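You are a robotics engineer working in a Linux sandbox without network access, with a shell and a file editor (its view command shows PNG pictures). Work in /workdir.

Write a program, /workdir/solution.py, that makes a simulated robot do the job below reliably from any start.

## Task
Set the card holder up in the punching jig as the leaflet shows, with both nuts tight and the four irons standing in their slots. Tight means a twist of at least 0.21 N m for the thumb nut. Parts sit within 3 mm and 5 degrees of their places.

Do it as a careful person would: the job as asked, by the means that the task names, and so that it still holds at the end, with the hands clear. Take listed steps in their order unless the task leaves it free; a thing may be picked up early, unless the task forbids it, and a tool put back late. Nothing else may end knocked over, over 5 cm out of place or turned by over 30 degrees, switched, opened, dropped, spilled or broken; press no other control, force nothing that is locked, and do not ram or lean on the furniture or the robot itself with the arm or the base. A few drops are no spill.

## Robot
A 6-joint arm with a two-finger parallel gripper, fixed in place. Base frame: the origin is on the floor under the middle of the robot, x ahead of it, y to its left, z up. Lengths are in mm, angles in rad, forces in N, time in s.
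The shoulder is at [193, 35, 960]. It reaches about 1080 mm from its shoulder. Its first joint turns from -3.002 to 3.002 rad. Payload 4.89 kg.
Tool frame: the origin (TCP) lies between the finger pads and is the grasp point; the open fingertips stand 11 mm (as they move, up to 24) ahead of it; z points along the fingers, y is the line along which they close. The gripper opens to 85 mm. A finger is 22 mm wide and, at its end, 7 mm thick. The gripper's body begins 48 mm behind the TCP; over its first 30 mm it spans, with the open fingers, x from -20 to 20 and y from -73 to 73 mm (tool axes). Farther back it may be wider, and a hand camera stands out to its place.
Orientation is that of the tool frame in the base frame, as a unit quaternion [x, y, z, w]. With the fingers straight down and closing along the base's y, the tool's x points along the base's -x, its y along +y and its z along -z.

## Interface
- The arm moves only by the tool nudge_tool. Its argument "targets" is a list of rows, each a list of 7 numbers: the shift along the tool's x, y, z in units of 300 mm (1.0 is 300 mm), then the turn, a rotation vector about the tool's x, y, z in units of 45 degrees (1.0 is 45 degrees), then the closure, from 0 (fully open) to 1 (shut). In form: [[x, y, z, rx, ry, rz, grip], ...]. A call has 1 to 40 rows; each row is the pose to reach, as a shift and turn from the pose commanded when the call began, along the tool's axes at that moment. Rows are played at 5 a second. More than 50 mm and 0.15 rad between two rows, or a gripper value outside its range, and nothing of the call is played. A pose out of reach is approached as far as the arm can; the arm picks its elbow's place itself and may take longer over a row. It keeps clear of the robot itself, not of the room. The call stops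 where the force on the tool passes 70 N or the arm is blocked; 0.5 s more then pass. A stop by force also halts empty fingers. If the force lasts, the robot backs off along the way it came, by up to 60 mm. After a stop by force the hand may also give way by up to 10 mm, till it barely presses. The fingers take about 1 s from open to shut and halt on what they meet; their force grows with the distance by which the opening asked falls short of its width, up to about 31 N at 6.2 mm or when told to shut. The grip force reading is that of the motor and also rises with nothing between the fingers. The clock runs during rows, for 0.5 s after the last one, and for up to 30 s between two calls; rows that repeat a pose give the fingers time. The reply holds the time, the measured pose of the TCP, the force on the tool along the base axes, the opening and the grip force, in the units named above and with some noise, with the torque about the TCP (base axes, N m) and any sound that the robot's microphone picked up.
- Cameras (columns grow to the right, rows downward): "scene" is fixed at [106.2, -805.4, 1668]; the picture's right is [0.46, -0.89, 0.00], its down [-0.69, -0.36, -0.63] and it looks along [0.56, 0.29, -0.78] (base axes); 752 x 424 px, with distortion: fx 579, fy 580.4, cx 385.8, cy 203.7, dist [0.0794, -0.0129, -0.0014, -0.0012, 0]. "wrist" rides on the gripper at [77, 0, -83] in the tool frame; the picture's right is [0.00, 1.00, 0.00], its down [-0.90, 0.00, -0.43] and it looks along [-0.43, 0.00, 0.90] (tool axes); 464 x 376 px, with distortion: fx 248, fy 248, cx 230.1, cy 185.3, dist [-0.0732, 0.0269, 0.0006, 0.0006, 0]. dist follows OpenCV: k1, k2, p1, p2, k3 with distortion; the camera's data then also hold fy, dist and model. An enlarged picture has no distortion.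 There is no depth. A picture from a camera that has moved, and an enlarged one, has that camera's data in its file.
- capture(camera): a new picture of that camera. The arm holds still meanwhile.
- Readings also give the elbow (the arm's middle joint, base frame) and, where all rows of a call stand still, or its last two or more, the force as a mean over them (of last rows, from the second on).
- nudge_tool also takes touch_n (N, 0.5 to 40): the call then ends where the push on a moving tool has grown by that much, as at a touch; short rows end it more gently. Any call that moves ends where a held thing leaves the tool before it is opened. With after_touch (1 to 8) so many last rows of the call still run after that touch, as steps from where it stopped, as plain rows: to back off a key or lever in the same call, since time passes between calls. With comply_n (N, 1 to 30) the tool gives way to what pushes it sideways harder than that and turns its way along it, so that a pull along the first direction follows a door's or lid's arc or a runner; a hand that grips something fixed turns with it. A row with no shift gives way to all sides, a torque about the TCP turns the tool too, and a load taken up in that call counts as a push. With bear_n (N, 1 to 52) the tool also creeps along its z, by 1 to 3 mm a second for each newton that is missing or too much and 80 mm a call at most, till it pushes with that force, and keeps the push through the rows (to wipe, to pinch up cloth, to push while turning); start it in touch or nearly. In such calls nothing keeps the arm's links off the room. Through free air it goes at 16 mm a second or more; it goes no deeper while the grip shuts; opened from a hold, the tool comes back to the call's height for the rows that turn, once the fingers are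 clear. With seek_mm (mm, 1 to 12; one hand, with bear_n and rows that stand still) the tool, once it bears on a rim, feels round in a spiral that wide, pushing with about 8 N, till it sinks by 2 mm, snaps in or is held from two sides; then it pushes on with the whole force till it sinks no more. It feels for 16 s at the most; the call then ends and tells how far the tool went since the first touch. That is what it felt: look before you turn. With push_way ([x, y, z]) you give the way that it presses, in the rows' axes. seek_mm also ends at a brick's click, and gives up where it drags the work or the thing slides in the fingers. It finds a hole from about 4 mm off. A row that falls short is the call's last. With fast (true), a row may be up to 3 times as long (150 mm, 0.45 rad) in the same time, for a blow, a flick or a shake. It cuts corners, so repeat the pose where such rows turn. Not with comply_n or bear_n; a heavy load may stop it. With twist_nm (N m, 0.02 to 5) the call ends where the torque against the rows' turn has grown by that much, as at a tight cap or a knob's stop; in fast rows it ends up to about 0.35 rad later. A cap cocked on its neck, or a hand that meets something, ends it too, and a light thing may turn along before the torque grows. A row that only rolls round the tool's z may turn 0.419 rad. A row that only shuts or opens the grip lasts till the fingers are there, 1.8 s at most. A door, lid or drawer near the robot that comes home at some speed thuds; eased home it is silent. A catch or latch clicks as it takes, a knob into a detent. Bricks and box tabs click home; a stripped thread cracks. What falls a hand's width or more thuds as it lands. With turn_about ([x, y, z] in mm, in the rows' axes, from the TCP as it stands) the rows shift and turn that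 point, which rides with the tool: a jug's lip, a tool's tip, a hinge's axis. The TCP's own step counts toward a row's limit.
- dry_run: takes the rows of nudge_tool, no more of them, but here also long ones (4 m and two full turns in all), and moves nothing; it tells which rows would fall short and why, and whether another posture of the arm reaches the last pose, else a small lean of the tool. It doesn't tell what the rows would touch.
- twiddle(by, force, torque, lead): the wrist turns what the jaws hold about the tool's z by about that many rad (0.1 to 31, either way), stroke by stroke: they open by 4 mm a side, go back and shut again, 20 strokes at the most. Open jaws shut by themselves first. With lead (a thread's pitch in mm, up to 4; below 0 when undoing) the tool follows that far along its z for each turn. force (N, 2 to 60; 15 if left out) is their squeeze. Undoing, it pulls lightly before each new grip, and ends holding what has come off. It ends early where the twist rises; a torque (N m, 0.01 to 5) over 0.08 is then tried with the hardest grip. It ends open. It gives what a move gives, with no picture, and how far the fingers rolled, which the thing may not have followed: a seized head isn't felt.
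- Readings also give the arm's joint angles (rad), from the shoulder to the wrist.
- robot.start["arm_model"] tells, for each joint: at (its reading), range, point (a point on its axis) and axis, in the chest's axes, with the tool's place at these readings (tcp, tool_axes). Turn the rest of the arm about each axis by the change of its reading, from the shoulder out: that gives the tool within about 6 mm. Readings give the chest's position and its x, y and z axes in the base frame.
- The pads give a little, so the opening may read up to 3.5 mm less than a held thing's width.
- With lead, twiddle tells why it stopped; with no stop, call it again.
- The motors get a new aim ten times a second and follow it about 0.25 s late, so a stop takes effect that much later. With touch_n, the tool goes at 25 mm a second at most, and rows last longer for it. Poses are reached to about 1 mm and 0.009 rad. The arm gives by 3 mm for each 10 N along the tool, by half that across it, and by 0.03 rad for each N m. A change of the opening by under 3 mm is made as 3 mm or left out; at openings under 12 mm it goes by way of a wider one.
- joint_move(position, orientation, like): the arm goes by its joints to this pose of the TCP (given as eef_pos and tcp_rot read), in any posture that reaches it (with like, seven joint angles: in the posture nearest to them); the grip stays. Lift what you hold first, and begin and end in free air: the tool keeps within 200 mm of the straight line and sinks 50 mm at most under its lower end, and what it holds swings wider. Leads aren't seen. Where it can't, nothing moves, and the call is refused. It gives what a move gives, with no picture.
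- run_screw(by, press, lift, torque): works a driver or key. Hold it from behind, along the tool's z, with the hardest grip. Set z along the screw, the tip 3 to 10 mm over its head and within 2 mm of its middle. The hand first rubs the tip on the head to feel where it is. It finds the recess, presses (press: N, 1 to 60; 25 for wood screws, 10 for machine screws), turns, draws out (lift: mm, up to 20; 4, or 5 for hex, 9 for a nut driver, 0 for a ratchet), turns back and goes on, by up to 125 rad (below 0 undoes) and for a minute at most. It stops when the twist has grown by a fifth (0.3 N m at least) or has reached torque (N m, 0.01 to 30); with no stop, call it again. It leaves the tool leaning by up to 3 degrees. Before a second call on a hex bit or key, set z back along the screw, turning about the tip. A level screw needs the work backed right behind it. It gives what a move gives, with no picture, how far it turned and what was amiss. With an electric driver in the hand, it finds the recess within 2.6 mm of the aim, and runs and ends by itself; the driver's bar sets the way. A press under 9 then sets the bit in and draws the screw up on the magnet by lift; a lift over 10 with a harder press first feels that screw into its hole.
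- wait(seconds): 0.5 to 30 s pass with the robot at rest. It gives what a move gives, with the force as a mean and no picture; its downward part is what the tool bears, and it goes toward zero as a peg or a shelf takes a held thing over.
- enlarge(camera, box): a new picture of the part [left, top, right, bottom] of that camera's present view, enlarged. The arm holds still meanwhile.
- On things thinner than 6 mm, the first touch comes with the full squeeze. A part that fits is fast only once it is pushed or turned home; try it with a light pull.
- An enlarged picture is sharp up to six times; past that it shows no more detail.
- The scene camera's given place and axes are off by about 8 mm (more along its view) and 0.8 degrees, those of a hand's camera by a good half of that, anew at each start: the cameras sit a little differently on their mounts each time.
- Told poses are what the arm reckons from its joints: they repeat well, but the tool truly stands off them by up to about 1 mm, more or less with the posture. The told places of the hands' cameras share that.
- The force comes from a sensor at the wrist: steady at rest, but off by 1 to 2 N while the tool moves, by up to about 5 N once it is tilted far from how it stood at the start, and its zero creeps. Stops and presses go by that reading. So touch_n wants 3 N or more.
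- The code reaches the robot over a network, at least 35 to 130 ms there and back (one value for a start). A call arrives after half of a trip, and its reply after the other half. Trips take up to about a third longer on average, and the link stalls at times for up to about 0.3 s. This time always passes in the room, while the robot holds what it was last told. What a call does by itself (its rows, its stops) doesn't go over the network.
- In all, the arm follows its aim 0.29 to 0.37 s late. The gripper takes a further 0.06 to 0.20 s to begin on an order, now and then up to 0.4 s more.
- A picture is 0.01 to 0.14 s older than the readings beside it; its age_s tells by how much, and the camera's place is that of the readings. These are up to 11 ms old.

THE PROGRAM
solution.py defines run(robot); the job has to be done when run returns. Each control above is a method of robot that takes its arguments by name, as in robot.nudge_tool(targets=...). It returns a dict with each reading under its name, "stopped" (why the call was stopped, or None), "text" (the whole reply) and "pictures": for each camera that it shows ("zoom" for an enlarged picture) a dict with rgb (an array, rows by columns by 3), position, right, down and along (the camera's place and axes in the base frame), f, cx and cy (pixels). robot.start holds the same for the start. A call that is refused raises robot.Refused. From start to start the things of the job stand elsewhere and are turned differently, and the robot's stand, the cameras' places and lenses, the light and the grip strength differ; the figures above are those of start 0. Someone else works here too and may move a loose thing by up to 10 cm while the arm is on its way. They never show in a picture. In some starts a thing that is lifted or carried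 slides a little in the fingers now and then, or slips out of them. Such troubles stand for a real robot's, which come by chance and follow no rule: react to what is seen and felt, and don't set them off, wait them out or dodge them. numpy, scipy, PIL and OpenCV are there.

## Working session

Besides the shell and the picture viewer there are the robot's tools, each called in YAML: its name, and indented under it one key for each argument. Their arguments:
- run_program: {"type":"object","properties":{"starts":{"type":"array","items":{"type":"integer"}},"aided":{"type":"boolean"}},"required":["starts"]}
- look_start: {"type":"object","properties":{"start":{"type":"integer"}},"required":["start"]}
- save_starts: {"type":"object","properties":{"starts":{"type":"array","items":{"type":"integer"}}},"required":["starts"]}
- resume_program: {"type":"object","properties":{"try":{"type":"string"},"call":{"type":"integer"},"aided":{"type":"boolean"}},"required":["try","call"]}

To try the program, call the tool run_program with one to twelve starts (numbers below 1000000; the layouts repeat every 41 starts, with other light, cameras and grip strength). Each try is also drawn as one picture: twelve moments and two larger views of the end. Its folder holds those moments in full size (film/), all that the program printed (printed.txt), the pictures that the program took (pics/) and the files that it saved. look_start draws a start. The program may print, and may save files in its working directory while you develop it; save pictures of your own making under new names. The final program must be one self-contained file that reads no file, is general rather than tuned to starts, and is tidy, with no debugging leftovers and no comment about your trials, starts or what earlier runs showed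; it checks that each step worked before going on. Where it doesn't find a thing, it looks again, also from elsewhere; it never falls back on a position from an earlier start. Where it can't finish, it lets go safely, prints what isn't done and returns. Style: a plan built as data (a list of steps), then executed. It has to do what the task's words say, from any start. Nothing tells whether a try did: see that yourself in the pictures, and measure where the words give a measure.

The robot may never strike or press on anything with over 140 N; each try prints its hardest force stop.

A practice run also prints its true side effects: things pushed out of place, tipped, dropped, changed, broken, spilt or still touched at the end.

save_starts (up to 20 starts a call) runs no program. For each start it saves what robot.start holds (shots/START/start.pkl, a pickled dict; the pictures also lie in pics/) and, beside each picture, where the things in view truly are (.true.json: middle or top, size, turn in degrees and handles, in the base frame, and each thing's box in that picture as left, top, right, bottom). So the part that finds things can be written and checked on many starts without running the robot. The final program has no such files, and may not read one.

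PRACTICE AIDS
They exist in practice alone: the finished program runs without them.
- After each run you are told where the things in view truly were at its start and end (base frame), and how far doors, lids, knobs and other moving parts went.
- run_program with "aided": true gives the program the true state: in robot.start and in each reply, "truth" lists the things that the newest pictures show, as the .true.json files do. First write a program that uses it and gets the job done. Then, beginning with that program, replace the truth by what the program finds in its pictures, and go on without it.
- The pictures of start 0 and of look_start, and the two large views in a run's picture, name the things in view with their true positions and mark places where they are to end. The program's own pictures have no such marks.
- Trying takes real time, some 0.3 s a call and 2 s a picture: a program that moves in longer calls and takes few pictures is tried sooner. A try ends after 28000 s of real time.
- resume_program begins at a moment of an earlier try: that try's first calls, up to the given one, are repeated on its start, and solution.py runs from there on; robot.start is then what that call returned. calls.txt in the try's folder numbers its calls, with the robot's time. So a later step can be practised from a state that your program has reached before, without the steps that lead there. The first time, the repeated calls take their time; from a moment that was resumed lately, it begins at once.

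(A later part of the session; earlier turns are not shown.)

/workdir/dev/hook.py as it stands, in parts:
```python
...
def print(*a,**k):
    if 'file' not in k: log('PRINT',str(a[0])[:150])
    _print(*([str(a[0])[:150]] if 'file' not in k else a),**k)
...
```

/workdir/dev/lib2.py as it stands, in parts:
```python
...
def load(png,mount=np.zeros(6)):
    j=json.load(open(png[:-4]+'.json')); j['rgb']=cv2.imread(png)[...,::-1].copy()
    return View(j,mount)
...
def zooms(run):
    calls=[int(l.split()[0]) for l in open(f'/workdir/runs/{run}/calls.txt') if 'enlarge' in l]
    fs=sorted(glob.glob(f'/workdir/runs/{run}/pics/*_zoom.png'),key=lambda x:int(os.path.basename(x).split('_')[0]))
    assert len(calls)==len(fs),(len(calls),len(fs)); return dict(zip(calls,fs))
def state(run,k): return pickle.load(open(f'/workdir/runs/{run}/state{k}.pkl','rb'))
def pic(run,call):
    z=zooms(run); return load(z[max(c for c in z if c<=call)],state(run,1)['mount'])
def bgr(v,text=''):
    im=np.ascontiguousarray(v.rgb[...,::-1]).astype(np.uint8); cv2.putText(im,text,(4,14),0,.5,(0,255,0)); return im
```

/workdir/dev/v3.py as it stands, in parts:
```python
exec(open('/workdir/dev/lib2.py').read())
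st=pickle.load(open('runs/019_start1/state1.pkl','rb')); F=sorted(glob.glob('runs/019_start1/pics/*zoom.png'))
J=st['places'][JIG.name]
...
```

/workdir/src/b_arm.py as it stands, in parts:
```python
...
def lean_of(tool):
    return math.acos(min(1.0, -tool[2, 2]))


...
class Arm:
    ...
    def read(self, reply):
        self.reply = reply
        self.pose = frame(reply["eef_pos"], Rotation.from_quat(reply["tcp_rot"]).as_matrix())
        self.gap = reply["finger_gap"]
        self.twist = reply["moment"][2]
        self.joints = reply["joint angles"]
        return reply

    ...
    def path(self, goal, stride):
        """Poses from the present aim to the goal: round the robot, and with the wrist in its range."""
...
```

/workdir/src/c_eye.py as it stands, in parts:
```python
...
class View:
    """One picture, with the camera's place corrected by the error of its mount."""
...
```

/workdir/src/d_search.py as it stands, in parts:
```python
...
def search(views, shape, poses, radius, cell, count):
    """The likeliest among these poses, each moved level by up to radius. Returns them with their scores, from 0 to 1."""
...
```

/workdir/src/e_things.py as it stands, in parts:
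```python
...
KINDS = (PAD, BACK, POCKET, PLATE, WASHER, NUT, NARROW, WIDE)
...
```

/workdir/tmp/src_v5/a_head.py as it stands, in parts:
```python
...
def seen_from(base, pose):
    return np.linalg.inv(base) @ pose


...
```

```bash
cd /workdir; cat src/g_work.py
```

```text
# ---------------------------------------------------------------- the work

TRIES = 8
# Attempts to seat a part: the push, and how far the aim is shifted ahead of the camera and aside.
PROBES = ((5, 0, 0), (7, 0, 0), (7, 1.3, 0), (7, -1.3, 0), (7, 0, 1.1), (7, 0, -1.1), (9, 2.7, 0), (9, -2.7, 0), (9, 4.1, 0), (9, -4.1, 0))


class Worker(Bench):
    """The steps of the plan."""

    # -------- choosing grasps

    def unease(self, tool, gap, tops, sweep=(0,)):
        """Small for an upright pose with room round the hand and with the wrist near its middle."""
        if not self.arm.reaches(raised(tool, 70)) or abs(tool[2, 1]) > 0.45:
            return 100.0
        worst = 0.0
        for each in (tool @ level(0, 0, 0, turn) for turn in sweep):
            points = self.hand(each, gap)
            upper = points[(points - each[:3, 3]) @ each[:3, 2] < -40]
            room = min(clearance(points, tops, 5), upper[:, 2].min() - self.table - 8)
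            worst = max(worst, 0.5 * max(0, 16 - room) + 0.2 * self.arm.wrist_turn(each) ** 2)
        return worst + 3 * lean_of(tool) ** 2

    def seats(self, step):
        seat = self.places[JIG] @ (self.plate_shift if step.kind.is_iron() else np.eye(4)) @ step.seat
        return [seat @ level(0, 0, 0, turn) for turn in np.arange(0, 6, step.kind.period or math.pi)]

    def spare_seats(self, part):
        """Where the pad lay there is room to put a part down: an iron flat, a nut nearer to upright than it is."""
        kind = part.kind
        spot = self.places[LEATHER_TRAY] @ level(*PAD.homes[0][:2], TRAY_FLOOR - LEATHER_TRAY.height)
        falls = kind.falls if kind.is_iron() else [(1.75 if tilt_of(part.pose) > 2.2 else 0, 0)]
        rolls = (0, math.pi) if kind.falls and falls[0][0] else (0,)
        return [spot @ level(0, 0, 0, yaw) @ kind.resting(tilt, roll + more)
                for yaw in np.arange(0, 6, math.pi if kind.period else math.pi / 4) for tilt, roll in falls for more in rolls]

    def landing(self, kind, seats, hold, but=None):
        """The easiest of these seats for a part that is held so, after its unease."""
        def unease(tool):
            sweep = (-1.2, 0, 1.2) if kind is NUT and lean_of(tool) < 0.1 else (0,)
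            return self.unease(tool, kind.grip.release, self.obstacles(but, on_jig=lean_of(tool) > STEEP), sweep)

        return min(((unease(seat @ np.linalg.inv(hold)), seat) for seat in seats), key=lambda pair: pair[0])

    def best_grasp(self, part, seats):
        """The easiest pose of the tool for taking the part to one of these seats, after its unease."""
        kind, grip = part.kind, part.kind.grip
        tops, close_by = self.obstacles(but=part), self.surroundings(part)
        turns = np.arange(0, 6.2, math.pi if kind.period or 0.5 < tilt_of(part.pose) < 2.6 else math.pi / 12)
        shifts = (0, -8, 8, -16, 16) if part.astray and kind.tray is LEATHER_TRAY else (0,)
        if fallen(part.pose):
            rounds, shifts = [np.arange(-1.05, 0.7, 0.15)], (0, -9, 9, 18, 30) if kind.is_iron() else (0,)
        else:
            rounds = [(-0.45, 0.45)] if part.astray and kind.height < 3 else [(lean,) for lean in (0, 0.12, 0.24, 0.36, 0.48)]
        best, landings = (math.inf, None), {}
        for leans in rounds:
            for lean, turn, shift in product(leans, turns, shifts):
                tool = part.grasp(turn, lean, shift)
                hold = part.hold(tool)
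                unease = (self.unease(tool, grip.opening, tops) + 12 * abs(lean) * (not fallen(part.pose)) + 0.1 * abs(shift)
                          + 0.1 * abs(wrap(heading(tool) - heading(self.arm.aim))))
                if part.astray and unease < best[0]:
                    unease += 4 * max(0, 3 - clearance(carry(tool, fingertip_points(grip.opening, grip.width)), close_by, 2))
                    unease += 8 * sum(apart(tool, each) < 6 and abs(tool[:3, 1] @ each[:3, 1]) > 0.9 for each in part.blocked)
                if unease < best[0]:
                    key = tuple(hold.round(1).flat)
                    landings[key] = landings.get(key) or self.landing(kind, seats, hold, but=part)
                    best = min(best, (unease + landings[key][0], tool), key=lambda pair: pair[0])
            if best[0] < 5:
                break
        return best

    # -------- taking

    def approach(self, part, tool):
        """Hover over the part and see it. Returns the tool's pose for the grasp, or None if the part is no longer there."""
        arm, kind, was = self.arm, part.kind, part.pose
        arm.opening = kind.grip.opening
        if fallen(was):
            self.travel(raised(tool, 35))
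            return tool
        hover, over_irons = raised(tool, kind.grip.depth + 32), self.table + 160
        if kind.tray is IRON_TRAY and hover[2, 3] < over_irons - 20 and not part.astray:
            self.travel(at_height(hover, over_irons))
            if self.tray_has_moved(kind.tray):
                return None
        self.travel(hover)
        if arm.aim[2, 3] > hover[2, 3] + 1 and clearance(self.hand(hover, arm.opening), self.obstacles(but=part), 5) > 8:
            self.move(hover, stride=8, touch_n=5)
        view = self.look(carry(was, kind.outline.points), 8)
        pose, share = locate([view], kind.outline, was, kind.slop(), 14, 0.2 if kind.period else 0)
        if share > kind.sure - 0.1 * part.astray:
            part.pose = upright(pose, kind.neck) if kind.sway else pose
            return part.pose @ seen_from(was, tool) if apart(pose, was) < 8 else None
        if part.astray or not self.tray_has_moved(kind.tray):
            part.lost_near = was
        return None

    def descend(self, tool, within, spare=0.0):
        """Bring the open fingers down to this pose, or onto what lies at most so far above it."""
        arm = self.arm
        way = UP - tool[:3, 1] * tool[2, 1]
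        over = level(*(way * (arm.aim[2, 3] - tool[2, 3]) / way[2])) @ tool
        self.move(over, stride=10)
        arm.settle(over, (0, 0, 20), within)
        met = arm.move(level(*(way * (spare + 3))) @ tool, stride=4, touch_n=6) if spare else None
        met = met or arm.move(tool, stride=1.5 if spare else 4, touch_n=3 if spare else 6)
        if met and arm.pose[2, 3] > tool[2, 3] + spare:
            raise Trouble("the fingers met something on their way down")

    def grips(self, kind):
        arm, width = self.arm, kind.grip.width
        return arm.lost_at is None and max(width - 4.2, 0.85 * width, arm.opening + 1) < arm.gap < width + 2.2

    def pick(self, part, tool):
        arm, kind, grip = self.arm, part.kind, part.kind.grip
        part.lost_near, part.blocked = part.pose, (*part.blocked, tool)
        self.descend(tool, 0.6, max(2.5, grip.depth - kind.height + 3) if part.astray else 0)
        arm.lost_at, part.blocked = None, ()
        arm.fingers(max(0.0, grip.width - grip.squeeze))
        if not self.grips(kind):
            raise Trouble(f"the fingers missed the {kind.name}")
        self.loose.remove(part)
        self.held, self.hold, part.lost_near = part, part.hold(arm.pose), None
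        self.move(raised(arm.aim, 32), stride=10)

    def fetch(self, part, step):
        """Take the part. One that has fallen over goes by way of the leather tray if it cannot go straight to its seat."""
        for _ in range(8):
            if part.lost_near is not None:
                self.hunt(part, self.places[JIG] @ step.seat)
                if self.sits(part.pose, step):
                    return
            seats, spare = self.seats(step), self.spare_seats(part)
            unease, tool = self.best_grasp(part, seats)
            relay = fallen(part.pose) and (part.kind is NUT or unease > 5.5 and apart(part.pose, spare[0]) > 120)
            if relay:
                unease, tool = self.best_grasp(part, spare)
            tool = self.approach(part, tool)
            if tool is not None:
                self.pick(part, tool)
                if not relay:
                    return
                self.put_down(spare)
        raise Trouble(f"the {part.kind.name} does not stay in sight")

    # -------- placing

    def see_held(self):
        """Measure how the part sits in the fingers: as it was taken, or else slid down in them.
        Of one that was taken up lying, the camera can tell little more than the grasp does."""
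        arm, kind, guess = self.arm, self.held.kind, self.arm.pose @ self.hold
        shape, steep = kind.shape_in_hand(self.hold), lean_of(self.hold) > STEEP
        views = [self.look(carry(guess, shape.points), 8)]
        about = level(*carry(arm.pose, (0, 0, tip_reach(arm.gap) - kind.grip.depth / 2)), heading(arm.pose))
        tip, turn = 0.004 if kind is WASHER else 0.03, 0.03 if kind.period and not kind.front else 0
        if steep:
            pose, share = refine(views, shape, guess, (0.3, 1, 1, 0.01, 0.006, 0), 2.5, about)
        else:
            pose, share = locate(views, shape, guess, (2, 1, 0.15, tip / 3, tip, turn), 10, 0, about)
            slid, slid_share = refine(views, shape, guess, (0.1, 1, 4, tip / 3, 2 * tip, turn), 4, about)
            ahead = abs((pose - guess)[:3, 3] @ about[:3, 0])
            if slid[2, 3] < guess[2, 3] and slid_share > share + (-0.1 if ahead > 1.4 else 0.2):
                pose, share = slid, slid_share
        if not self.grips(kind) or (share < kind.sure - 0.15 and not steep):
            raise Trouble(f"the {kind.name} is not in the fingers as it should be")
        if share > SEEN - 0.05:
            self.hold = seen_from(arm.pose, pose)

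    def lead_in(self, step):
        """How far over its seat a part first meets its guides."""
        return step.kind.guide + step.kind.height - step.seat[2, 3]

    def bring(self, step):
        """Hold the part just over its guides. Returns the tool's pose that puts it on its seat."""
        arm, lead = self.arm, self.lead_in(step)

        def goal():
            seat, pose = self.landing(self.held.kind, self.seats(step), self.hold)[1], arm.pose @ self.hold
            return seat @ seen_from(upright(pose, step.kind.height) if tilt_of(pose) < 0.02 else pose, arm.pose)

        self.travel_to_jig(lambda: raised(goal(), lead + 10))
        if arm.aim[2, 3] > goal()[2, 3] + lead + 25:
            self.see_held()
            self.move(at_height(goal(), arm.aim[2, 3]), stride=10)
            self.move(raised(goal(), lead + 12), stride=5, touch_n=5)
            self.glance_at_jig()
        self.see_held()
        return goal()

    def insert(self, step, goal, push):
        """Lower the part onto its guides and down them. Returns how far over its seat it came to rest."""
        arm = self.arm
        mouth = raised(goal, self.lead_in(step) + 4)
        self.move(at_height(goal, max(arm.aim[2, 3], mouth[2, 3])), stride=10)
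        if not arm.move(mouth, stride=2.5, touch_n=4):
            arm.settle(mouth, carry(self.hold, (0, 0, -step.kind.height)), 0.22)
            arm.move(raised(goal, -2.5), stride=1.5, touch_n=push)
        if not self.grips(step.kind):
            raise Trouble(f"the {step.kind.name} has left the fingers")
        return arm.pose[2, 3] - goal[2, 3]

    def seat(self, step):
        """Put the held part on its seat. Where it catches, try again a little to one side."""
        for push, ahead, aside in PROBES:
            goal = self.bring(step)
            short = self.insert(step, level(*turned(heading(goal) * UP) @ (ahead, aside, 0)) @ goal, push)
            if short < step.kind.slack:
                return
            self.move(raised(self.arm.aim, max(0, self.lead_in(step) - short) + 8), stride=5)
        raise Trouble(f"the {step.kind.name} does not go onto its seat")

    def lean_iron(self, step):
        """An iron cannot balance on its tip. Set against the wall of its slot that is nearer to its place, it stays nearly upright."""
        across = (self.arm.pose @ self.hold)[:2, 1]
        slot_off = (self.places[JIG] @ (self.plate_shift @ step.seat - step.seat))[:2, 3]
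        self.move(level(*math.copysign(2.7, -slot_off @ across) * across, 0) @ self.arm.aim, stride=0.9)

    def release(self):
        """Open the fingers. Until it is seen again, the part counts as lost."""
        arm, part = self.arm, self.held
        if arm.lost_at is None:
            part.pose = arm.pose @ self.hold
        part.lost_near = part.pose if arm.lost_at is None else arm.lost_at
        self.held = None
        self.loose.insert(0, part)
        arm.fingers(max(part.kind.grip.release, min(FULL_GAP, arm.gap + 4)))
        self.move(raised(arm.aim, part.kind.grip.depth + 32), stride=15)

    def put_down(self, seats):
        arm = self.arm
        goal = self.landing(self.held.kind, seats, self.hold)[1] @ np.linalg.inv(self.hold)
        self.travel(raised(goal, 12))
        if not arm.move(raised(goal, 8), stride=4, touch_n=4):
            arm.move(raised(goal, -4), stride=1.5, touch_n=3)
        self.release()

    def sits(self, pose, step):
        off, (shift, twist) = seen_from(self.places[JIG] @ step.seat, pose), step.kind.play
        return (np.linalg.norm(off[:2, 3]) < shift and abs(off[2, 3]) < 2.5 and tilt_of(off) < 0.15
                and (not step.kind.period or abs(wrap(yaw_of(off), step.kind.period)) < twist))

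    def confirm(self, step):
        """See that the part sits in its place. Returns its pose."""
        kind = step.kind
        if lean_of(self.arm.aim) > STEEP:
            self.travel(self.vantage((self.places[JIG] @ step.seat)[:3, 3], JIG.height + step.seat[2, 3] + 60))
        for _ in range(2):
            seat = self.places[JIG] @ step.seat
            view = self.look(carry(seat, kind.outline.points), 8)
            pose, share = locate([view], kind.outline, seat, kind.slop(), 10, 0)
            if share - tinge(view, kind, pose) > kind.sure - 0.1 and self.sits(pose, step):
                return pose
            self.glance_at_jig()
        raise Trouble(f"the {kind.name} does not sit in its place")

    def lay(self, step):
        part = self.held or next(part for part in self.loose if part.kind is step.kind)
        if not self.held:
            self.fetch(part, step)
        if self.held:
            self.seat(step)
            if step.kind.is_iron():
                self.lean_iron(step)
            self.release()
            part.pose = self.confirm(step)
        if step.kind is PLATE:
            off = seen_from(self.places[JIG] @ step.seat, part.pose)
            self.plate_shift = level(*off[:2, 3], 0, yaw_of(off))
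        self.loose.remove(part)
        self.seated.append(step)

    def smooth(self, step):
        """Feel both ends of a flat part. An end that hangs on a stud is stroked off it."""
        self.places[JIG] = self.follow(JIG)[0]
        seat = self.places[JIG] @ step.seat
        for side in (-1, 1):
            if self.feel(carry(seat, (28 * side, -3, 0)), seat[:3, :3] @ (-3 * side, 0, -2.5)) > FLAT:
                raise Trouble(f"the {step.kind.name} does not lie flat")

    def gauge(self, step):
        """See from two sides how the clamped plate has come to lie on the jig."""
        self.places[JIG] = jig = self.follow(JIG)[0]
        views = []
        for aside in (-60, 60):
            self.travel(self.vantage(jig[:3, 3], 190, 0, aside))
            views.append(self.look(carry(jig, JIG.outline.points), 8))
        jig, jig_share = refine(views, JIG.outline, jig, SLIDING, 3)
        plate, plate_share = refine(views, PLATE.outline, jig @ step.seat, SLIDING, 3)
        if min(jig_share, plate_share) > SEEN and apart(plate, jig) < 2.5:
            self.places[JIG], self.plate_shift = jig, seen_from(jig, plate) @ np.linalg.inv(step.seat)

    # -------- the nuts

    def see_nut(self, step):
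        """Hover over a nut on its stud. Returns the tool's pose for turning it, and how far it stands over its seat."""
        self.arm.opening, grasp = NUT.grip.opening, grasp_of(NUT)

        def seat():
            return self.landing(NUT, self.seats(step), np.linalg.inv(grasp))[1]

        self.travel_to_jig(lambda: raised(seat() @ grasp, NUT_RUN + 26))
        views = [self.look(carry(seat(), NUT.outline.points), 12)]
        fits = [refine(views, NUT.outline, raised(seat(), rise), (0.3, 0.3, 4, 0, 0, 0), 3) for rise in (0, NUT_RUN / 2, NUT_RUN)]
        pose, share = max(fits, key=lambda fit: fit[1])
        if share < SEEN:
            raise Trouble("the nut is not on its stud")
        return at_height(seat(), pose[2, 3]) @ grasp, (pose - seat())[2, 3]

    def run_down(self, step):
        """Spin the nut down until it is about to bear. One that bears before the other is on may rock the plate."""
        why = None
        for _ in range(8):
            tool, rise = self.see_nut(step)
            if rise < 2 * THREAD_PITCH or (why and "twist" in why and rise < NUT_RUN / 2):
                return
            self.descend(tool, 0.35)
            why = self.arm.twiddle(by=2 * math.pi * min(2.5, rise / THREAD_PITCH - 0.6), force=15, torque=TIGHT, lead=THREAD_PITCH)
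        raise Trouble("the nut does not go down")

    def wind(self, step, sweep, pace, torque):
        """Turn the nut by strokes of the wrist until it answers with this torque. Returns how far over its seat it stood last."""
        arm = self.arm
        for _ in range(16):
            tool, rise = self.see_nut(step)
            wrist = arm.wrist_turn(tool)
            turns = np.clip(wrist + np.arange(-sweep / 2, sweep / 2, pace), -WRIST_RANGE, WRIST_RANGE) - wrist
            self.descend(tool @ level(0, 0, 0, turns[0]), 0.35)
            slack = arm.twist
            arm.fingers(0)
            why = arm.play([arm.aim @ level(0, 0, THREAD_PITCH * turn / (2 * math.pi), turn) for turn in turns - turns[0]], twist_nm=torque)
            firm = (why and "torque" in why) or abs(arm.twist - slack) > min(torque, TIGHT_ENOUGH)
            arm.fingers(NUT.grip.opening)
            self.move(raised(arm.aim, 30), stride=15)
            if firm:
                return rise
        raise Trouble("the nut does not come to a stop")

    def screw_home(self, step):
        self.wind(step, 2.4, 0.1, SNUG)

    def tighten(self, step):
        """The pads hold best just past a flat of the knurl, so a stroke is longer than from one flat to the next."""
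        if self.wind(step, 0.7, 0.02, TIGHT) > NUT_RUN / 2:
            raise Trouble("the nut has stopped too high")

    # -------- the plan

    def put_away(self):
        """Put down what the hand holds: an iron held from above in its holder, anything else in the leather tray."""
        part = self.held
        if part.kind.is_iron() and lean_of(self.hold) < STEEP:
            return self.put_down([part.home, part.home @ level(0, 0, 0, math.pi)])
        self.put_down(self.spare_seats(part if lean_of(self.hold) > STEEP else replace(part, pose=part.home)))

    def recover(self, afresh):
        """Get the hand free after a step went wrong; to start afresh, put down what it holds."""
        arm = self.arm
        if self.held and not self.grips(self.held.kind):
            arm.lost_at = arm.pose if arm.lost_at is None else arm.lost_at
            return self.release()
        if not self.held and arm.opening < arm.gap + 1:
            arm.fingers(min(FULL_GAP, arm.gap + 8))
        arm.move(raised(arm.aim, 40), stride=10)
        if self.held and afresh:
            self.put_away()

    def perform(self, step):
        """Do a step, trying again where it goes wrong. Returns whether it is done."""
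        action = {"survey": lambda _: self.survey(), "lay": self.lay, "start": self.lay, "stand": self.lay,
                  "smooth": self.smooth, "run down": self.run_down, "screw home": self.screw_home,
                  "tighten": self.tighten, "retighten": self.tighten, "gauge": self.gauge}[step.action]
        for count in range(TRIES):
            try:
                action(step)
                return True
            except self.setbacks as trouble:
                print(f"{step}: {trouble}")
                with suppress(*self.setbacks):
                    self.recover(afresh=count % 2)
        return False

    def withdraw(self):
        arm = self.arm
        with suppress(*self.setbacks):
            if self.held:
                self.put_away()
        with suppress(self.robot.Refused):
            arm.move(at_height(arm.aim, max(arm.aim[2, 3], min(self.table + 250, arm.ceiling(arm.aim)))), stride=20)


def run(robot):
    worker = Worker(robot)
    for index, step in enumerate(PLAN):
        if not worker.perform(step):
            print("Not done: " + "; ".join(map(str, PLAN[index:])))
            break
    worker.withdraw()
```

```bash
cd /workdir; cat dev/lib2.py; cat dev/mk.py; ls; ls dev; ls runs 2>/dev/null | tail -30
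```

```text
import pickle,json,glob,time,sys,os
sys.path.insert(0,'/workdir/dev'); from mont import mont
exec(''.join(open(f).read() for f in sorted(glob.glob('/workdir/src/[a-z]_*.py'))))
def view_of(d):
    v=View.__new__(View); v.__dict__.update(d); v.rgb=v.rgb.astype(np.float32); return v
def load(png,mount=np.zeros(6)):
    j=json.load(open(png[:-4]+'.json')); j['rgb']=cv2.imread(png)[...,::-1].copy()
    return View(j,mount)
def show(p): return '[%.2f %.2f %.2f | %.2f tilt %.2f]'%(*p[:3,3],math.degrees(yaw_of(p)),math.degrees(tilt_of(p)))
CAM=frame((77,0,-83),np.array([[0,1,0],[-.903,0,-.43],[-.43,0,.903]]).T)
def draw(v,outl,pose,im=None,col=(0,255,0)):
    if im is None: im=np.ascontiguousarray(v.rgb[...,::-1]).astype(np.uint8)
    for p in v.project(carry(pose,outl.seen(carry(np.linalg.inv(pose),v.eye)).points)): cv2.circle(im,(int(p[0]*16),int(p[1]*16)),12,col,-1,cv2.LINE_AA,4)
    return im
def plan(v,T,x,z,half=75,cell=.4,y=0):
    s=np.arange(-half,half,cell); X,Y=np.meshgrid(s+x,y-s)
    px=v.project(carry(T,np.stack([X,Y,0*X+z],-1))); im=np.ascontiguousarray(v.sample(px)[...,::-1]).astype(np.uint8)
    for g in range(-200,201,10):
        c=int((g-x+half)/cell); r=int((half-g+y)/cell)
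        if 0<=c<im.shape[1]: cv2.line(im,(c,0),(c,6),(0,255,0),1); (g%20==0) and cv2.putText(im,str(g),(c-8,16),0,.3,(0,255,0))
        if 0<=r<im.shape[0]: cv2.line(im,(0,r),(6,r),(0,255,0),1); (g%20==0) and cv2.putText(im,str(g),(8,r+3),0,.3,(0,255,0))
    return im
import re
def zooms(run):
    calls=[int(l.split()[0]) for l in open(f'/workdir/runs/{run}/calls.txt') if 'enlarge' in l]
    fs=sorted(glob.glob(f'/workdir/runs/{run}/pics/*_zoom.png'),key=lambda x:int(os.path.basename(x).split('_')[0]))
    assert len(calls)==len(fs),(len(calls),len(fs)); return dict(zip(calls,fs))
def state(run,k): return pickle.load(open(f'/workdir/runs/{run}/state{k}.pkl','rb'))
def pic(run,call):
    z=zooms(run); return load(z[max(c for c in z if c<=call)],state(run,1)['mount'])
def bgr(v,text=''):
    im=np.ascontiguousarray(v.rgb[...,::-1]).astype(np.uint8); cv2.putText(im,text,(4,14),0,.5,(0,255,0)); return im
"""mk.py [final] [resume=DIR:STEP] [only=python-expr] [extra=file]"""
import sys,glob,pickle
o=dict(a.split('=',1) if '=' in a else (a,1) for a in sys.argv[1:])
s=''.join(open(f).read() for f in sorted(glob.glob('/workdir/src/[a-z]_*.py')))
if 'final' not in o:
    s+=open('/workdir/dev/hook.py').read()
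    if 'resume' in o:
        d,k=o['resume'].split(':'); b=open(f'/workdir/runs/{d}/state{k}.pkl','rb').read(); s+='RESUME=%r\n'%b; print('resume at call',pickle.loads(b)['call'])
    if 'only' in o: s+='ONLY=%s\n'%o['only']
    if 'drops' in o: s+='DROPS=%s\n'%o['drops']
    if 'seed' in o: s+='SEED=%s\n'%o['seed']
    if 'extra' in o: s+=open(o['extra']).read()
open('/workdir/solution.py','w').write(s); compile(s,'solution.py','exec')
dev
pics
runs
shots
solution.py
src
start0
tmp
e1.py
e2.py
e3.py
e4.py
e5.py
ed.py
ends.py
g1.py
g2.py
g3.py
g4.py
geo.py
hook.py
lib.py
lib2.py
mk.py
mont.py
moved.py
p1.py
p2.py
p3.py
p4.py
p5.py
p6.py
s1.py
s2.py
s3.py
s4.py
s5.py
sum.py
sum2.py
t1.py
t2.py
t3.py
t4.py
t5.py
t6.py
t7.py
t8.py
u1.py
v1.py
v2.py
v3.py
v4.py
v5.py
w1.py
w10.py
w11.py
w2.py
w3.py
w4.py
w5.py
w6.py
w7.py
w8.py
w9.py
x1.py
x2.py
x3.py
x4.py
x5.py
y1.py
y2.py
y3.py
y4.py
y5.py
y6.py
y7.py
039_start96
040_start86
041_start86
042_start86
043_start86
044_start86
045_start93
046_start124
046_start127
046_start132
046_start133
046_start138
046_start140
046_start141
046_start86
047_start57
048_start20
048_start21
048_start22
048_start23
048_start24
048_start25
048_start26
048_start27
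048_start28
048_start29
049_start22
049_start24
049_start26
049_start28
```

```bash
cd /workdir; cat dev/hook.py; sed -n 445,560p runs/049_start26/calls.txt | cut -c1-200
```

```text
# ================= dev hook
import pickle, time, sys
_LOG=open('log.txt','w',buffering=1)
_TR=open('truth.pkl','wb')
def show(p): return '[%.1f %.1f %.1f y%.1f t%.1f]'%(*p[:3,3],math.degrees(yaw_of(p)),math.degrees(tilt_of(p)))
class Proxy:
    def __init__(s,r): s.r=r; s.start=r.start; s.Refused=r.Refused; s.n=0; s.truth={}; s.t=0; s.pic=0
    def __getattr__(s,name):
        def call(**k):
            fake=False
            if name=='nudge_tool' and ARMED[0] and W[0].held and np.abs(k['targets'][-1][:3]).max()>.003:
                rows=k['targets']; ARMED[0]-=len(rows)
                if ARMED[0]<=0:
                    i=max(0,ARMED[0]+len(rows)-1); ARMED[0]=0; fake=True; rows=(rows+rows[-1:]*5)[:min(40,i+5)]
                    k['targets']=[r[:6]+[r[6] if j<i else max(0,1-(W[0].arm.gap+14)/85)] for j,r in enumerate(rows)]
            rep=getattr(s.r,name)(**k); s.n+=1
            if fake: rep['stopped']='INJECTED: the held thing left the tool'
            pass; s.t=rep.get('time',s.t)
            why=rep.get('stopped')
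            if why and "row's line" not in why: log('   STOP',name,why[:70],rep.get('eef_pos'))
            if 'twist_nm' in k or (name=='twiddle' and why): log('   MOMENT',rep['moment'],rep['finger_gap'],rep['finger_force'])
            snd=[l for l in rep['text'].split('\n') if 'sound' in l.lower() or 'heard' in l.lower() or 'microphone' in l.lower()]
            if snd: log('   SOUND',snd[0][:120])
            if rep.get('truth'):
                s.last=rep['truth']
                if name=='enlarge': pickle.dump((s.n,rep['truth']),_TR); _TR.flush()
                for t in rep['truth']:
                    same=s.truth.setdefault(t['name'],[]); c=np.array(t['centre'])
                    if not any(np.linalg.norm(c-o)<2.5 for o in same):
                        if len(same)>=(2 if any(w in t['name'] for w in('washer','nut','stitching')) else 1) and name in('enlarge','capture') and not(W[0] and W[0].held and W[0].held.kind.name==t['name']): log('   TRUTH',t['name'],t['centre'],t['yaw'],t.get('tilt'))
                        same.append(c)
            return rep
        return call
P=[None]; W=[None]; ARMED=[0]; DROPS={}
def log(*a): print('%3d %4.0fs'%(P[0].n,P[0].t),*a,file=_LOG)
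def true_near(name,pose,h):
    c=carry(pose,(0,0,-h/2)); L=[t for t in getattr(P[0],'last',[]) if t['name']==name]
    if not L: return ''
    t=min(L,key=lambda t:np.linalg.norm(c-t['centre']))
    return 'T%s y%.0f t%s'%(np.round(np.r_[t['centre'][:2]-c[:2],t['centre'][2]-c[2] if fallen(pose) else t['foot_top_z'][0]-c[2]+h/2],1),wrap(t['yaw']-math.degrees(yaw_of(pose)),180),t.get('tilt'))
def wrapm(cls,name,after):
    f=getattr(cls,name)
    def g(s,*a,**k):
        pre=None if getattr(s,'hold',None) is None else s.hold.copy()
        r=f(s,*a,**k); after(s,a,r,pre); return r
    setattr(cls,name,g)
_refine=refine; _locate=locate; LAST=[0,None]; FITS=[]
def locate(*a):
    r=_locate(*a); LAST[:]=r[1],r[0]; return r
def refine(*a):
    r=_refine(*a); FITS.append((a[2],)+r); del FITS[:-6]; return r
def BEST(): return max(FITS,key=lambda f:f[2])
def slid(): g,p,sh=FITS[-1]; return 'steady%s%.2f slid%s%.2f'%(show(seen_from(g,LAST[1])),LAST[0],show(seen_from(g,p)),sh)
_settle=Arm.settle
def settle(s,g,pt,w):
    n=P[0].n; _settle(s,g,pt,w)
    if w<.3 and P[0].n-n>8: log('  settle',P[0].n-n,np.round((carry(s.pose,pt)-carry(g,pt))[:2],2))
Arm.settle=settle
wrapm(Bench,'find_fixtures',lambda s,a,r,p:log('fixtures',*[show(x) for x in s.places.values()]))
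wrapm(Bench,'survey',lambda s,a,r,p:log('survey',np.round(s.mount*[1,1,1,1e3,1e3,1e3],1),*[f.name[:4]+show(x) for f,x in s.places.items()],true_near(JIG.name,s.places[JIG],14)))
wrapm(Bench,'glance',lambda s,a,r,p:log(' glance',a[0].name,'%.2f'%LAST[0],show(seen_from(s.places[a[0]],LAST[1]))) if r is None or LAST[0]<.35 or apart(r,s.places[a[0]])>(.9 if a[0] is JIG else 3) else None)
wrapm(Worker,'best_grasp',lambda s,a,r,p:log(' grasp unease %.1f lean %.2f wrist %.1f'%(r[0],lean_of(r[1]),s.arm.wrist_turn(r[1]))) if r[0]>4 or lean_of(r[1])>.05 else None)
wrapm(Worker,'approach',lambda s,a,r,p:log(' found' if r is not None else ' NOT FOUND',show(a[0].pose),'%.2f'%LAST[0],true_near(a[0].kind.name,a[0].pose,a[0].kind.height)))
wrapm(Worker,'see_held',lambda s,a,r,p:log(' held','SLID' if np.allclose(s.arm.pose@s.hold,FITS[-1][1]) else '',slid(),'gap',s.arm.gap,true_near(s.held.kind.name,s.arm.pose@s.hold,s.held.kind.height)))
wrapm(Worker,'insert',lambda s,a,r,p:log(' insert short %.1f'%r,np.round((s.arm.pose-a[1])[:2,3],1),s.arm.reply['wrist_force']))
wrapm(Worker,'confirm',lambda s,a,r,p:log(' placed',show(seen_from(s.places[JIG]@a[0].seat,LAST[1])),'%.2f'%LAST[0],true_near(a[0].kind.name,s.places[JIG]@a[0].seat,a[0].kind.height)))
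wrapm(Worker,'see_nut',lambda s,a,r,p:log(' nut rise %.1f'%r[1],*['%.2f'%f[2] for f in FITS[-3:]]))
wrapm(Worker,'put_down',lambda s,a,r,p:log(' put down',show(s.loose[0].pose)))
wrapm(Bench,'study',lambda s,a,r,p:log(' study',show(a[1]),'->','OK' if r is not None else 'no',show(BEST()[1]),'%.2f'%BEST()[2],true_near(a[0].name,BEST()[1],a[0].height)))
_gauge=Worker.gauge
def gauge(s,step):
    was=s.plate_shift; j=s.places[JIG]; _gauge(s,step); log(' gauge',show(was),'->',show(s.plate_shift),'jig',show(seen_from(j,s.places[JIG])),'%.2f %.2f'%(FITS[-2][2],FITS[-1][2]),true_near(JIG.name,s.places[JIG],14),true_near(PLATE.name,s.places[JIG]@s.plate_shift@PLATE_SEAT,26.1))
Worker.gauge=gauge
wrapm(Bench,'feel',lambda s,a,r,p:log(' feel %.1f'%r))
wrapm(Worker,'lean_iron',lambda s,a,r,p:log(' lean',s.arm.reply['wrist_force'],np.round((s.arm.pose-s.arm.aim)[:3,3],1)))
wrapm(Bench,'leads',lambda s,a,r,p:log(' leads',*['%.0f,%.0f,t%.0f'%(*carry(x,(0,0,-a[0].height/2))[:2],math.degrees(tilt_of(x))) for x in r]))
_perform=Worker.perform
def perform(s,step):
    KI={k:i for i,k in enumerate(KINDS)}
    st=dict(mount=s.mount,table=s.table,places={f.name:p for f,p in s.places.items()},leaflet=s.leaflet,loose=[(KI[p.kind],p.home,p.pose,p.astray,p.lost_near) for p in s.loose],seated=[PLAN.index(x) for x in s.seated],step=PLAN.index(step),call=P[0].n,model=P[0].start['arm_model'],lens={**P[0].start['pictures']['wrist'],'rgb':None},lens_tool=s.lens_tool,opening=s.arm.opening,shift=s.plate_shift)
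    pickle.dump(st,open('state%d.pkl'%PLAN.index(step),'wb'))
    log('STEP',PLAN.index(step),step,'(real %.0fs)'%(time.time()-T0)); return _perform(s,step)
Worker.perform=perform
_print=print
def print(*a,**k):
    if 'file' not in k: log('PRINT',str(a[0])[:150])
    _print(*([str(a[0])[:150]] if 'file' not in k else a),**k)
_run=run; _init=Bench.__init__; T0=time.time()
RESUME=None
def init(s,robot):
    W[0]=s
    if RESUME:
        st=pickle.loads(RESUME); robot.start['arm_model']=st['model']; robot.start['pictures']={'wrist':{**st['lens'],'rgb':np.zeros((376,464,3),np.uint8)}}
    _init(s,robot)
    if RESUME:
        s.mount,s.table,s.leaflet,s.lens_tool=st['mount'],st['table'],st['leaflet'],st['lens_tool']; s.arm.opening=st['opening']; s.plate_shift=st.get('shift',np.eye(4) if st['step']>4 else None)
        s.places={f:st['places'][f.name] for f in (JIG,LEATHER_TRAY,IRON_TRAY)}; s.loose=[Part(KINDS[i],*p) for i,*p in st['loose']]; s.seated=[PLAN[i] for i in st['seated']]
        P[0].n=st['call']; FIRST[0]=st['step']
Bench.__init__=init
FIRST=[0]; SEED=0; ONLY=None
_perform2=Worker.perform
def perform2(s,step):
    i=PLAN.index(step)
    if i<FIRST[0] or (i and ONLY is not None and i not in ONLY): return True
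    ARMED[0]=DROPS.get(i,0)
    if isinstance(ARMED[0],tuple): ARMED[0]=int(np.random.default_rng([i,SEED,int(abs(s.lens_tool[0,3]*10)),int(abs(P[0].start['pictures']['wrist']['f']*100))]).integers(*ARMED[0])); log('DROP at row',ARMED[0])
    ok=_perform2(s,step)
    if not ok and DROPS and i>5:
        log('PRINT FAILED STEP'); s.withdraw(); s.loose=[p for p in s.loose if p.lost_near is None]; return True
    return ok
Worker.perform=perform2
def run(robot):
    P[0]=Proxy(robot); _run(P[0]); log('END real %.0fs'%(time.time()-T0))
445 952.5 s nudge_tool
446 954.0 s nudge_tool
447 955.5 s nudge_tool
448 961.2 s nudge_tool
449 962.9 s nudge_tool
450 964.4 s nudge_tool
451 966.1 s nudge_tool
452 966.2 s enlarge
453 969.6 s nudge_tool
454 970.7 s nudge_tool
455 970.7 s enlarge
456 971.9 s nudge_tool
457 973.4 s nudge_tool
458 974.9 s nudge_tool
459 978.8 s nudge_tool
460 980.5 s nudge_tool
461 982.2 s nudge_tool
462 984.5 s nudge_tool
463 988.4 s nudge_tool
464 989.5 s nudge_tool
465 991.2 s nudge_tool
466 991.3 s enlarge
467 991.4 s enlarge
468 992.6 s nudge_tool
469 994.1 s nudge_tool
470 995.8 s nudge_tool
471 997.5 s nudge_tool
472 997.6 s enlarge
473 997.7 s enlarge
474 998.9 s nudge_tool
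475 1000.6 s nudge_tool
476 1002.3 s nudge_tool
477 1003.4 s nudge_tool
478 1007.3 s nudge_tool
479 1008.4 s nudge_tool
480 1010.5 s nudge_tool
481 1012.7 s nudge_tool
482 1013.8 s nudge_tool
483 1017.9 s nudge_tool
484 1019.0 s nudge_tool
485 1020.7 s nudge_tool
486 1020.7 s enlarge
487 1020.8 s enlarge
488 1022.0 s nudge_tool
489 1023.7 s nudge_tool
490 1025.4 s nudge_tool
491 1027.1 s nudge_tool
492 1027.3 s enlarge
493 1027.4 s enlarge
494 1028.7 s nudge_tool
495 1030.4 s nudge_tool
496 1032.1 s nudge_tool
497 1033.2 s nudge_tool
498 1037.1 s nudge_tool
499 1038.2 s nudge_tool
500 1040.3 s nudge_tool
501 1042.5 s nudge_tool
502 1043.6 s nudge_tool
503 1047.7 s nudge_tool
504 1048.8 s nudge_tool
505 1050.5 s nudge_tool
506 1050.5 s enlarge
507 1050.6 s enlarge
508 1051.7 s nudge_tool
509 1053.4 s nudge_tool
510 1055.1 s nudge_tool
511 1056.9 s nudge_tool
512 1056.9 s enlarge
513 1057.0 s enlarge
514 1058.2 s nudge_tool
515 1060.0 s nudge_tool
516 1061.7 s nudge_tool
517 1062.8 s nudge_tool
518 1066.7 s nudge_tool
519 1067.8 s nudge_tool
520 1069.9 s nudge_tool
521 1072.1 s nudge_tool
522 1073.2 s nudge_tool
523 1077.1 s nudge_tool
524 1078.2 s nudge_tool
525 1079.9 s nudge_tool
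526 1079.9 s enlarge
527 1080.0 s enlarge
528 1081.2 s nudge_tool
529 1083.1 s nudge_tool
530 1084.8 s nudge_tool
531 1086.5 s nudge_tool
532 1086.5 s enlarge
533 1086.6 s enlarge
534 1087.9 s nudge_tool
535 1089.7 s nudge_tool
536 1091.4 s nudge_tool
537 1092.5 s nudge_tool
538 1096.5 s nudge_tool
539 1097.6 s nudge_tool
540 1099.7 s nudge_tool
541 1100.8 s nudge_tool
542 1101.9 s nudge_tool
543 1103.1 s nudge_tool
544 1104.6 s nudge_tool
545 1106.3 s nudge_tool
546 1108.2 s nudge_tool
```

```bash
cd /workdir; grep -n "" runs/049_start26/printed.txt | sed -n '/narrow/,$p' | cut -c1-220 | head -150
```

```text
2:stand the right narrow stitching iron: the arm stopped: stopped in row 5: the force on the tool changed by as much as was asked; the commanded pose no
3:stand the right narrow stitching iron: the arm stopped: stopped in row 5: the force on the tool changed by as much as was asked; the commanded pose no
4:stand the right narrow stitching iron: the arm stopped: stopped in row 6: the force on the tool changed by as much as was asked; the commanded pose no
5:stand the right narrow stitching iron: the arm stopped: stopped in row 6: the force on the tool changed by as much as was asked; the commanded pose no
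6:stand the right narrow stitching iron: the arm stopped: stopped in row 6: the force on the tool changed by as much as was asked; the commanded pose no
7:stand the right narrow stitching iron: the arm stopped: stopped in row 6: the force on the tool changed by as much as was asked; the commanded pose no
8:stand the right narrow stitching iron: the arm stopped: stopped in row 6: the force on the tool changed by as much as was asked; the commanded pose no
9:stand the right narrow stitching iron: the arm stopped: stopped in row 6: the force on the tool changed by as much as was asked; the commanded pose no
10:Not done: stand the right narrow stitching iron; stand the left wide stitching iron; stand the right wide stitching iron
```

```bash
cd /workdir; sed -n '/STEP 21/,$p' runs/049_start26/log.txt | cut -c1-230 | head -90
```

```text
452  966s STEP 21 stand the right narrow stitching iron (real 1710s)
455  971s  found [762.2 -23.8 859.8 y-46.7 t0.0] 1.00 T[ 0.8 -0.2  0.2] y1 t1
467  991s  held SLID steady[-8.7 1.3 -0.1 y-0.0 t0.4]0.67 slid[0.4 0.1 -0.8 y0.0 t1.9]0.60 gap 8.0 T[  1.8  -1.2 -21.1] y-0 t0
469  994s PRINT stand the right narrow stitching iron: the arm stopped: stopped in row 5: the force on the tool changed by as much as was asked; the commanded pose no
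473  998s  held  steady[-8.7 0.3 -0.2 y0.0 t2.0]0.72 slid[0.3 0.2 1.9 y-0.0 t1.5]0.56 gap 8.0 T[  6.6  -5.2 -20.6] y-0 t2
475 1001s PRINT stand the right narrow stitching iron: the arm stopped: stopped in row 5: the force on the tool changed by as much as was asked; the commanded pose no
487 1021s  held  steady[0.6 0.3 0.0 y-0.0 t0.6]0.77 slid[0.1 0.1 0.8 y-0.0 t0.3]0.76 gap 8.0 T[  6.8  -4.7 -20.4] y-0 t0
489 1024s PRINT stand the right narrow stitching iron: the arm stopped: stopped in row 6: the force on the tool changed by as much as was asked; the commanded pose no
493 1027s  held  steady[-0.1 -0.3 0.0 y-0.0 t0.5]0.72 slid[0.1 -0.3 -0.3 y-0.0 t0.6]0.67 gap 8.0 T[  6.8  -4.6 -19.8] y-0 t1
495 1030s PRINT stand the right narrow stitching iron: the arm stopped: stopped in row 6: the force on the tool changed by as much as was asked; the commanded pose no
507 1050s  held  steady[0.5 -0.3 0.1 y-0.0 t1.0]0.76 slid[0.2 -0.3 0.5 y-0.0 t0.8]0.76 gap 8.0 T[  6.6  -4.1 -19.6] y-0 t1
509 1053s PRINT stand the right narrow stitching iron: the arm stopped: stopped in row 6: the force on the tool changed by as much as was asked; the commanded pose no
513 1057s  held  steady[0.1 0.1 0.0 y0.0 t0.2]0.67 slid[0.0 0.1 0.1 y0.0 t0.2]0.67 gap 8.0 T[  6.   -4.3 -19.3] y-0 t1
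515 1060s PRINT stand the right narrow stitching iron: the arm stopped: stopped in row 6: the force on the tool changed by as much as was asked; the commanded pose no
527 1080s  held  steady[0.4 -0.3 0.1 y-0.0 t0.8]0.72 slid[0.2 -0.3 0.4 y-0.0 t0.7]0.76 gap 8.0 T[  7.1  -4.9 -18.3] y-0 t1
529 1083s PRINT stand the right narrow stitching iron: the arm stopped: stopped in row 6: the force on the tool changed by as much as was asked; the commanded pose no
533 1086s  held  steady[-0.1 0.0 -0.0 y-0.0 t0.1]0.61 slid[0.0 0.0 -0.2 y-0.0 t0.1]0.62 gap 8.0 T[  6.2  -4.9 -18.4] y-0 t1
535 1090s PRINT stand the right narrow stitching iron: the arm stopped: stopped in row 6: the force on the tool changed by as much as was asked; the commanded pose no
540 1100s PRINT Not done: stand the right narrow stitching iron; stand the left wide stitching iron; stand the right wide stitching iron
545 1106s  put down [763.8 -26.3 895.5 y-46.4 t0.1]
546 1108s END real 1912s
```

```bash
cd /workdir; cat > dev/z1.py <<'E'
exec(open('/workdir/dev/lib2.py').read())
run='049_start26'
z=zooms(run)
ims=[]
for c in (467,473,487,533):
    ims.append(bgr(pic(run,c),str(c)))
print([i.shape for i in ims])
cv2.imwrite('tmp/z1.png',np.hstack(ims))
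E
python3 dev/z1.py; grep -h "held SLID" runs/04[6-9]_*/log.txt | cut -c1-200 | head -40; grep -c " held " runs/04[6-9]_*/log.txt
```

```text
 45   71s  held SLID steady[-3.5 -2.3 0.3 y0.7 t1.7]0.57 slid[-0.0 0.2 -1.8 y-0.7 t2.4]0.51 gap 64.0 T[-0.5 -1.4 -2. ] y0 t0
377  567s  held SLID steady[-0.2 -0.0 -0.1 y0.0 t0.1]0.49 slid[0.1 0.0 -0.8 y0.0 t0.6]0.79 gap 17.5 T[-1.  -0.3  0.2] y-50 t0
495 1032s  held SLID steady[-1.5 0.8 -0.0 y-0.0 t0.5]0.92 slid[0.1 0.8 -1.7 y0.0 t0.5]0.88 gap 7.9 T[-0.1  0.7  2.5] y-0 t0
585 1120s  held SLID steady[-1.5 -0.3 -0.1 y-0.0 t1.5]0.98 slid[-0.2 -0.3 -1.7 y-0.0 t1.0]0.98 gap 8.0 T[-0.1 -0.7 -0.5] y-0 t0
492 1055s  held SLID steady[-1.5 -0.4 0.0 y-0.0 t0.4]0.98 slid[0.0 -0.1 -1.8 y0.0 t0.3]0.98 gap 8.1 T[-0.1  0.5  1.9] y0 t0
518 1100s  held SLID steady[-1.8 -0.4 0.0 y-0.0 t0.6]0.96 slid[0.0 -0.1 -2.2 y0.0 t0.4]0.96 gap 8.1 T[-0.3  1.2  1.4] y1 t0
545 1144s  held SLID steady[-2.3 -0.3 -0.0 y0.0 t1.0]0.89 slid[-0.0 -0.1 -2.7 y0.0 t0.1]0.89 gap 8.1 T[0.6 0.7 1.1] y0 t0
241  378s  held SLID steady[-1.7 0.5 -0.1 y0.0 t2.3]0.39 slid[-0.1 0.5 -3.1 y0.0 t1.9]0.65 gap 26.8 T[1.6 0.1 0.1] y-15 t0
521 1046s  held SLID steady[-1.8 0.6 0.0 y-0.0 t0.5]1.00 slid[0.1 0.8 -2.3 y0.0 t0.4]1.00 gap 8.0 T[ 0.7 -0.2  2. ] y-0 t0
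262  533s  held SLID steady[-2.3 -0.5 -0.1 y-0.0 t2.6]0.31 slid[-0.1 -0.5 -4.0 y-0.0 t2.1]0.65 gap 26.9 T[-0.2  0.1  0.4] y-15 t0
467  991s  held SLID steady[-8.7 1.3 -0.1 y-0.0 t0.4]0.67 slid[0.4 0.1 -0.8 y0.0 t1.9]0.60 gap 8.0 T[  1.8  -1.2 -21.1] y-0 t0
runs/046_start124/log.txt:36
runs/046_start127/log.txt:16
runs/046_start132/log.txt:17
runs/046_start133/log.txt:16
runs/046_start138/log.txt:16
runs/046_start140/log.txt:20
runs/046_start141/log.txt:16
runs/046_start86/log.txt:16
runs/047_start57/log.txt:0
runs/049_start22/log.txt:19
runs/049_start24/log.txt:18
runs/049_start26/log.txt:18
runs/049_start28/log.txt:16Traceback (most recent call last):
  File "/workdir/dev/z1.py", line 1, in <module>
    exec(open('/workdir/dev/lib2.py').read())
    ~~~~^^^^^^^^^^^^^^^^^^^^^^^^^^^^^^^^^^^^^
  File "<string>", line 2, in <module>
  File "/workdir/dev/mont.py", line 3, in <module>
    r,out,c=sys.argv[1],sys.argv[2],int(sys.argv[3]); I=[]
            ~~~~~~~~^^^
IndexError: list index out of range
```

View /workdir/tmp/z1.png

```text
The path /workdir/tmp/z1.png does not exist. Please provide a valid path.
```

```bash
cd /workdir; sed -i "s#^sys.path.insert(0,'/workdir/dev'); from mont import mont##" dev/lib2.py; python3 dev/z1.py; nproc; df -h /workdir | tail -1
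```

```text
[(380, 464, 3), (380, 464, 3), (380, 464, 3), (380, 464, 3)]
2
/dev/vda        252G  4.8G   77G   6% /
```

View /workdir/tmp/z1.png

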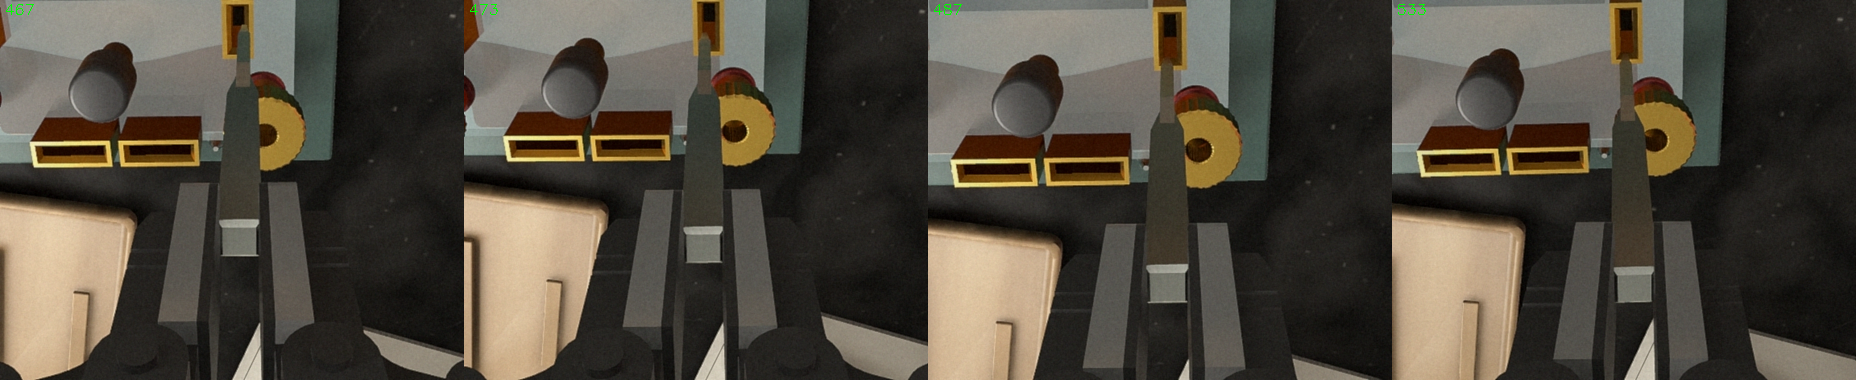

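```bash
cd /workdir; cat > dev/z2.py <<'E'
exec(open('/workdir/dev/lib2.py').read())
cases=[]
for d in sorted(glob.glob('runs/04[0-9]_*')+glob.glob('runs/03[0-9]_*')):
    run=d[5:]
    if not os.path.exists(d+'/log.txt') or not os.path.exists(d+'/state1.pkl'): continue
    try: z=zooms(run)
    except Exception as e: print(run,'skip',e); continue
    st=state(run,1); lens=View({**st['lens'],'rgb':np.zeros((2,2,3))}); CAMT=seen_from(st['lens_tool'],lens.told)
    kind=None; first=True
    for l in open(d+'/log.txt'):
        if ' STEP ' in l:
            kind=next((k for k in KINDS if k.name in l),None); first=True
        if ' held ' in l and 'steady' in l and kind and first:
            first=False
            n=int(l.split()[0])
            if n not in z: continue
            v=load(z[n],st['mount']); tool=v.told@np.linalg.inv(CAMT)
            m=re.search(r'T\[([^\]]*)\]',l)
            if lean_of(tool)>0.06 or not m: continue
            cases.append(dict(run=run,n=n,kind=KINDS.index(kind),png=z[n],mount=st['mount'],tool=tool,gap=float(re.search(r'gap ([\d.]+)',l)[1]),T=[float(x) for x in m[1].split()],line=l))
pickle.dump(cases,open('tmp/held_cases.pkl','wb'))
import collections; print(collections.Counter(KINDS[c['kind']].name for c in cases))
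E
python3 dev/z2.py
```

```text
047_start57 skip (17, 2)
Counter({'narrow stitching iron': 74, 'wide stitching iron': 55, 'thumb nut': 52, 'punching pad': 46, 'tan back panel': 46, 'clear guide plate': 46, 'brown pocket panel': 39, 'fibre washer': 34})
```

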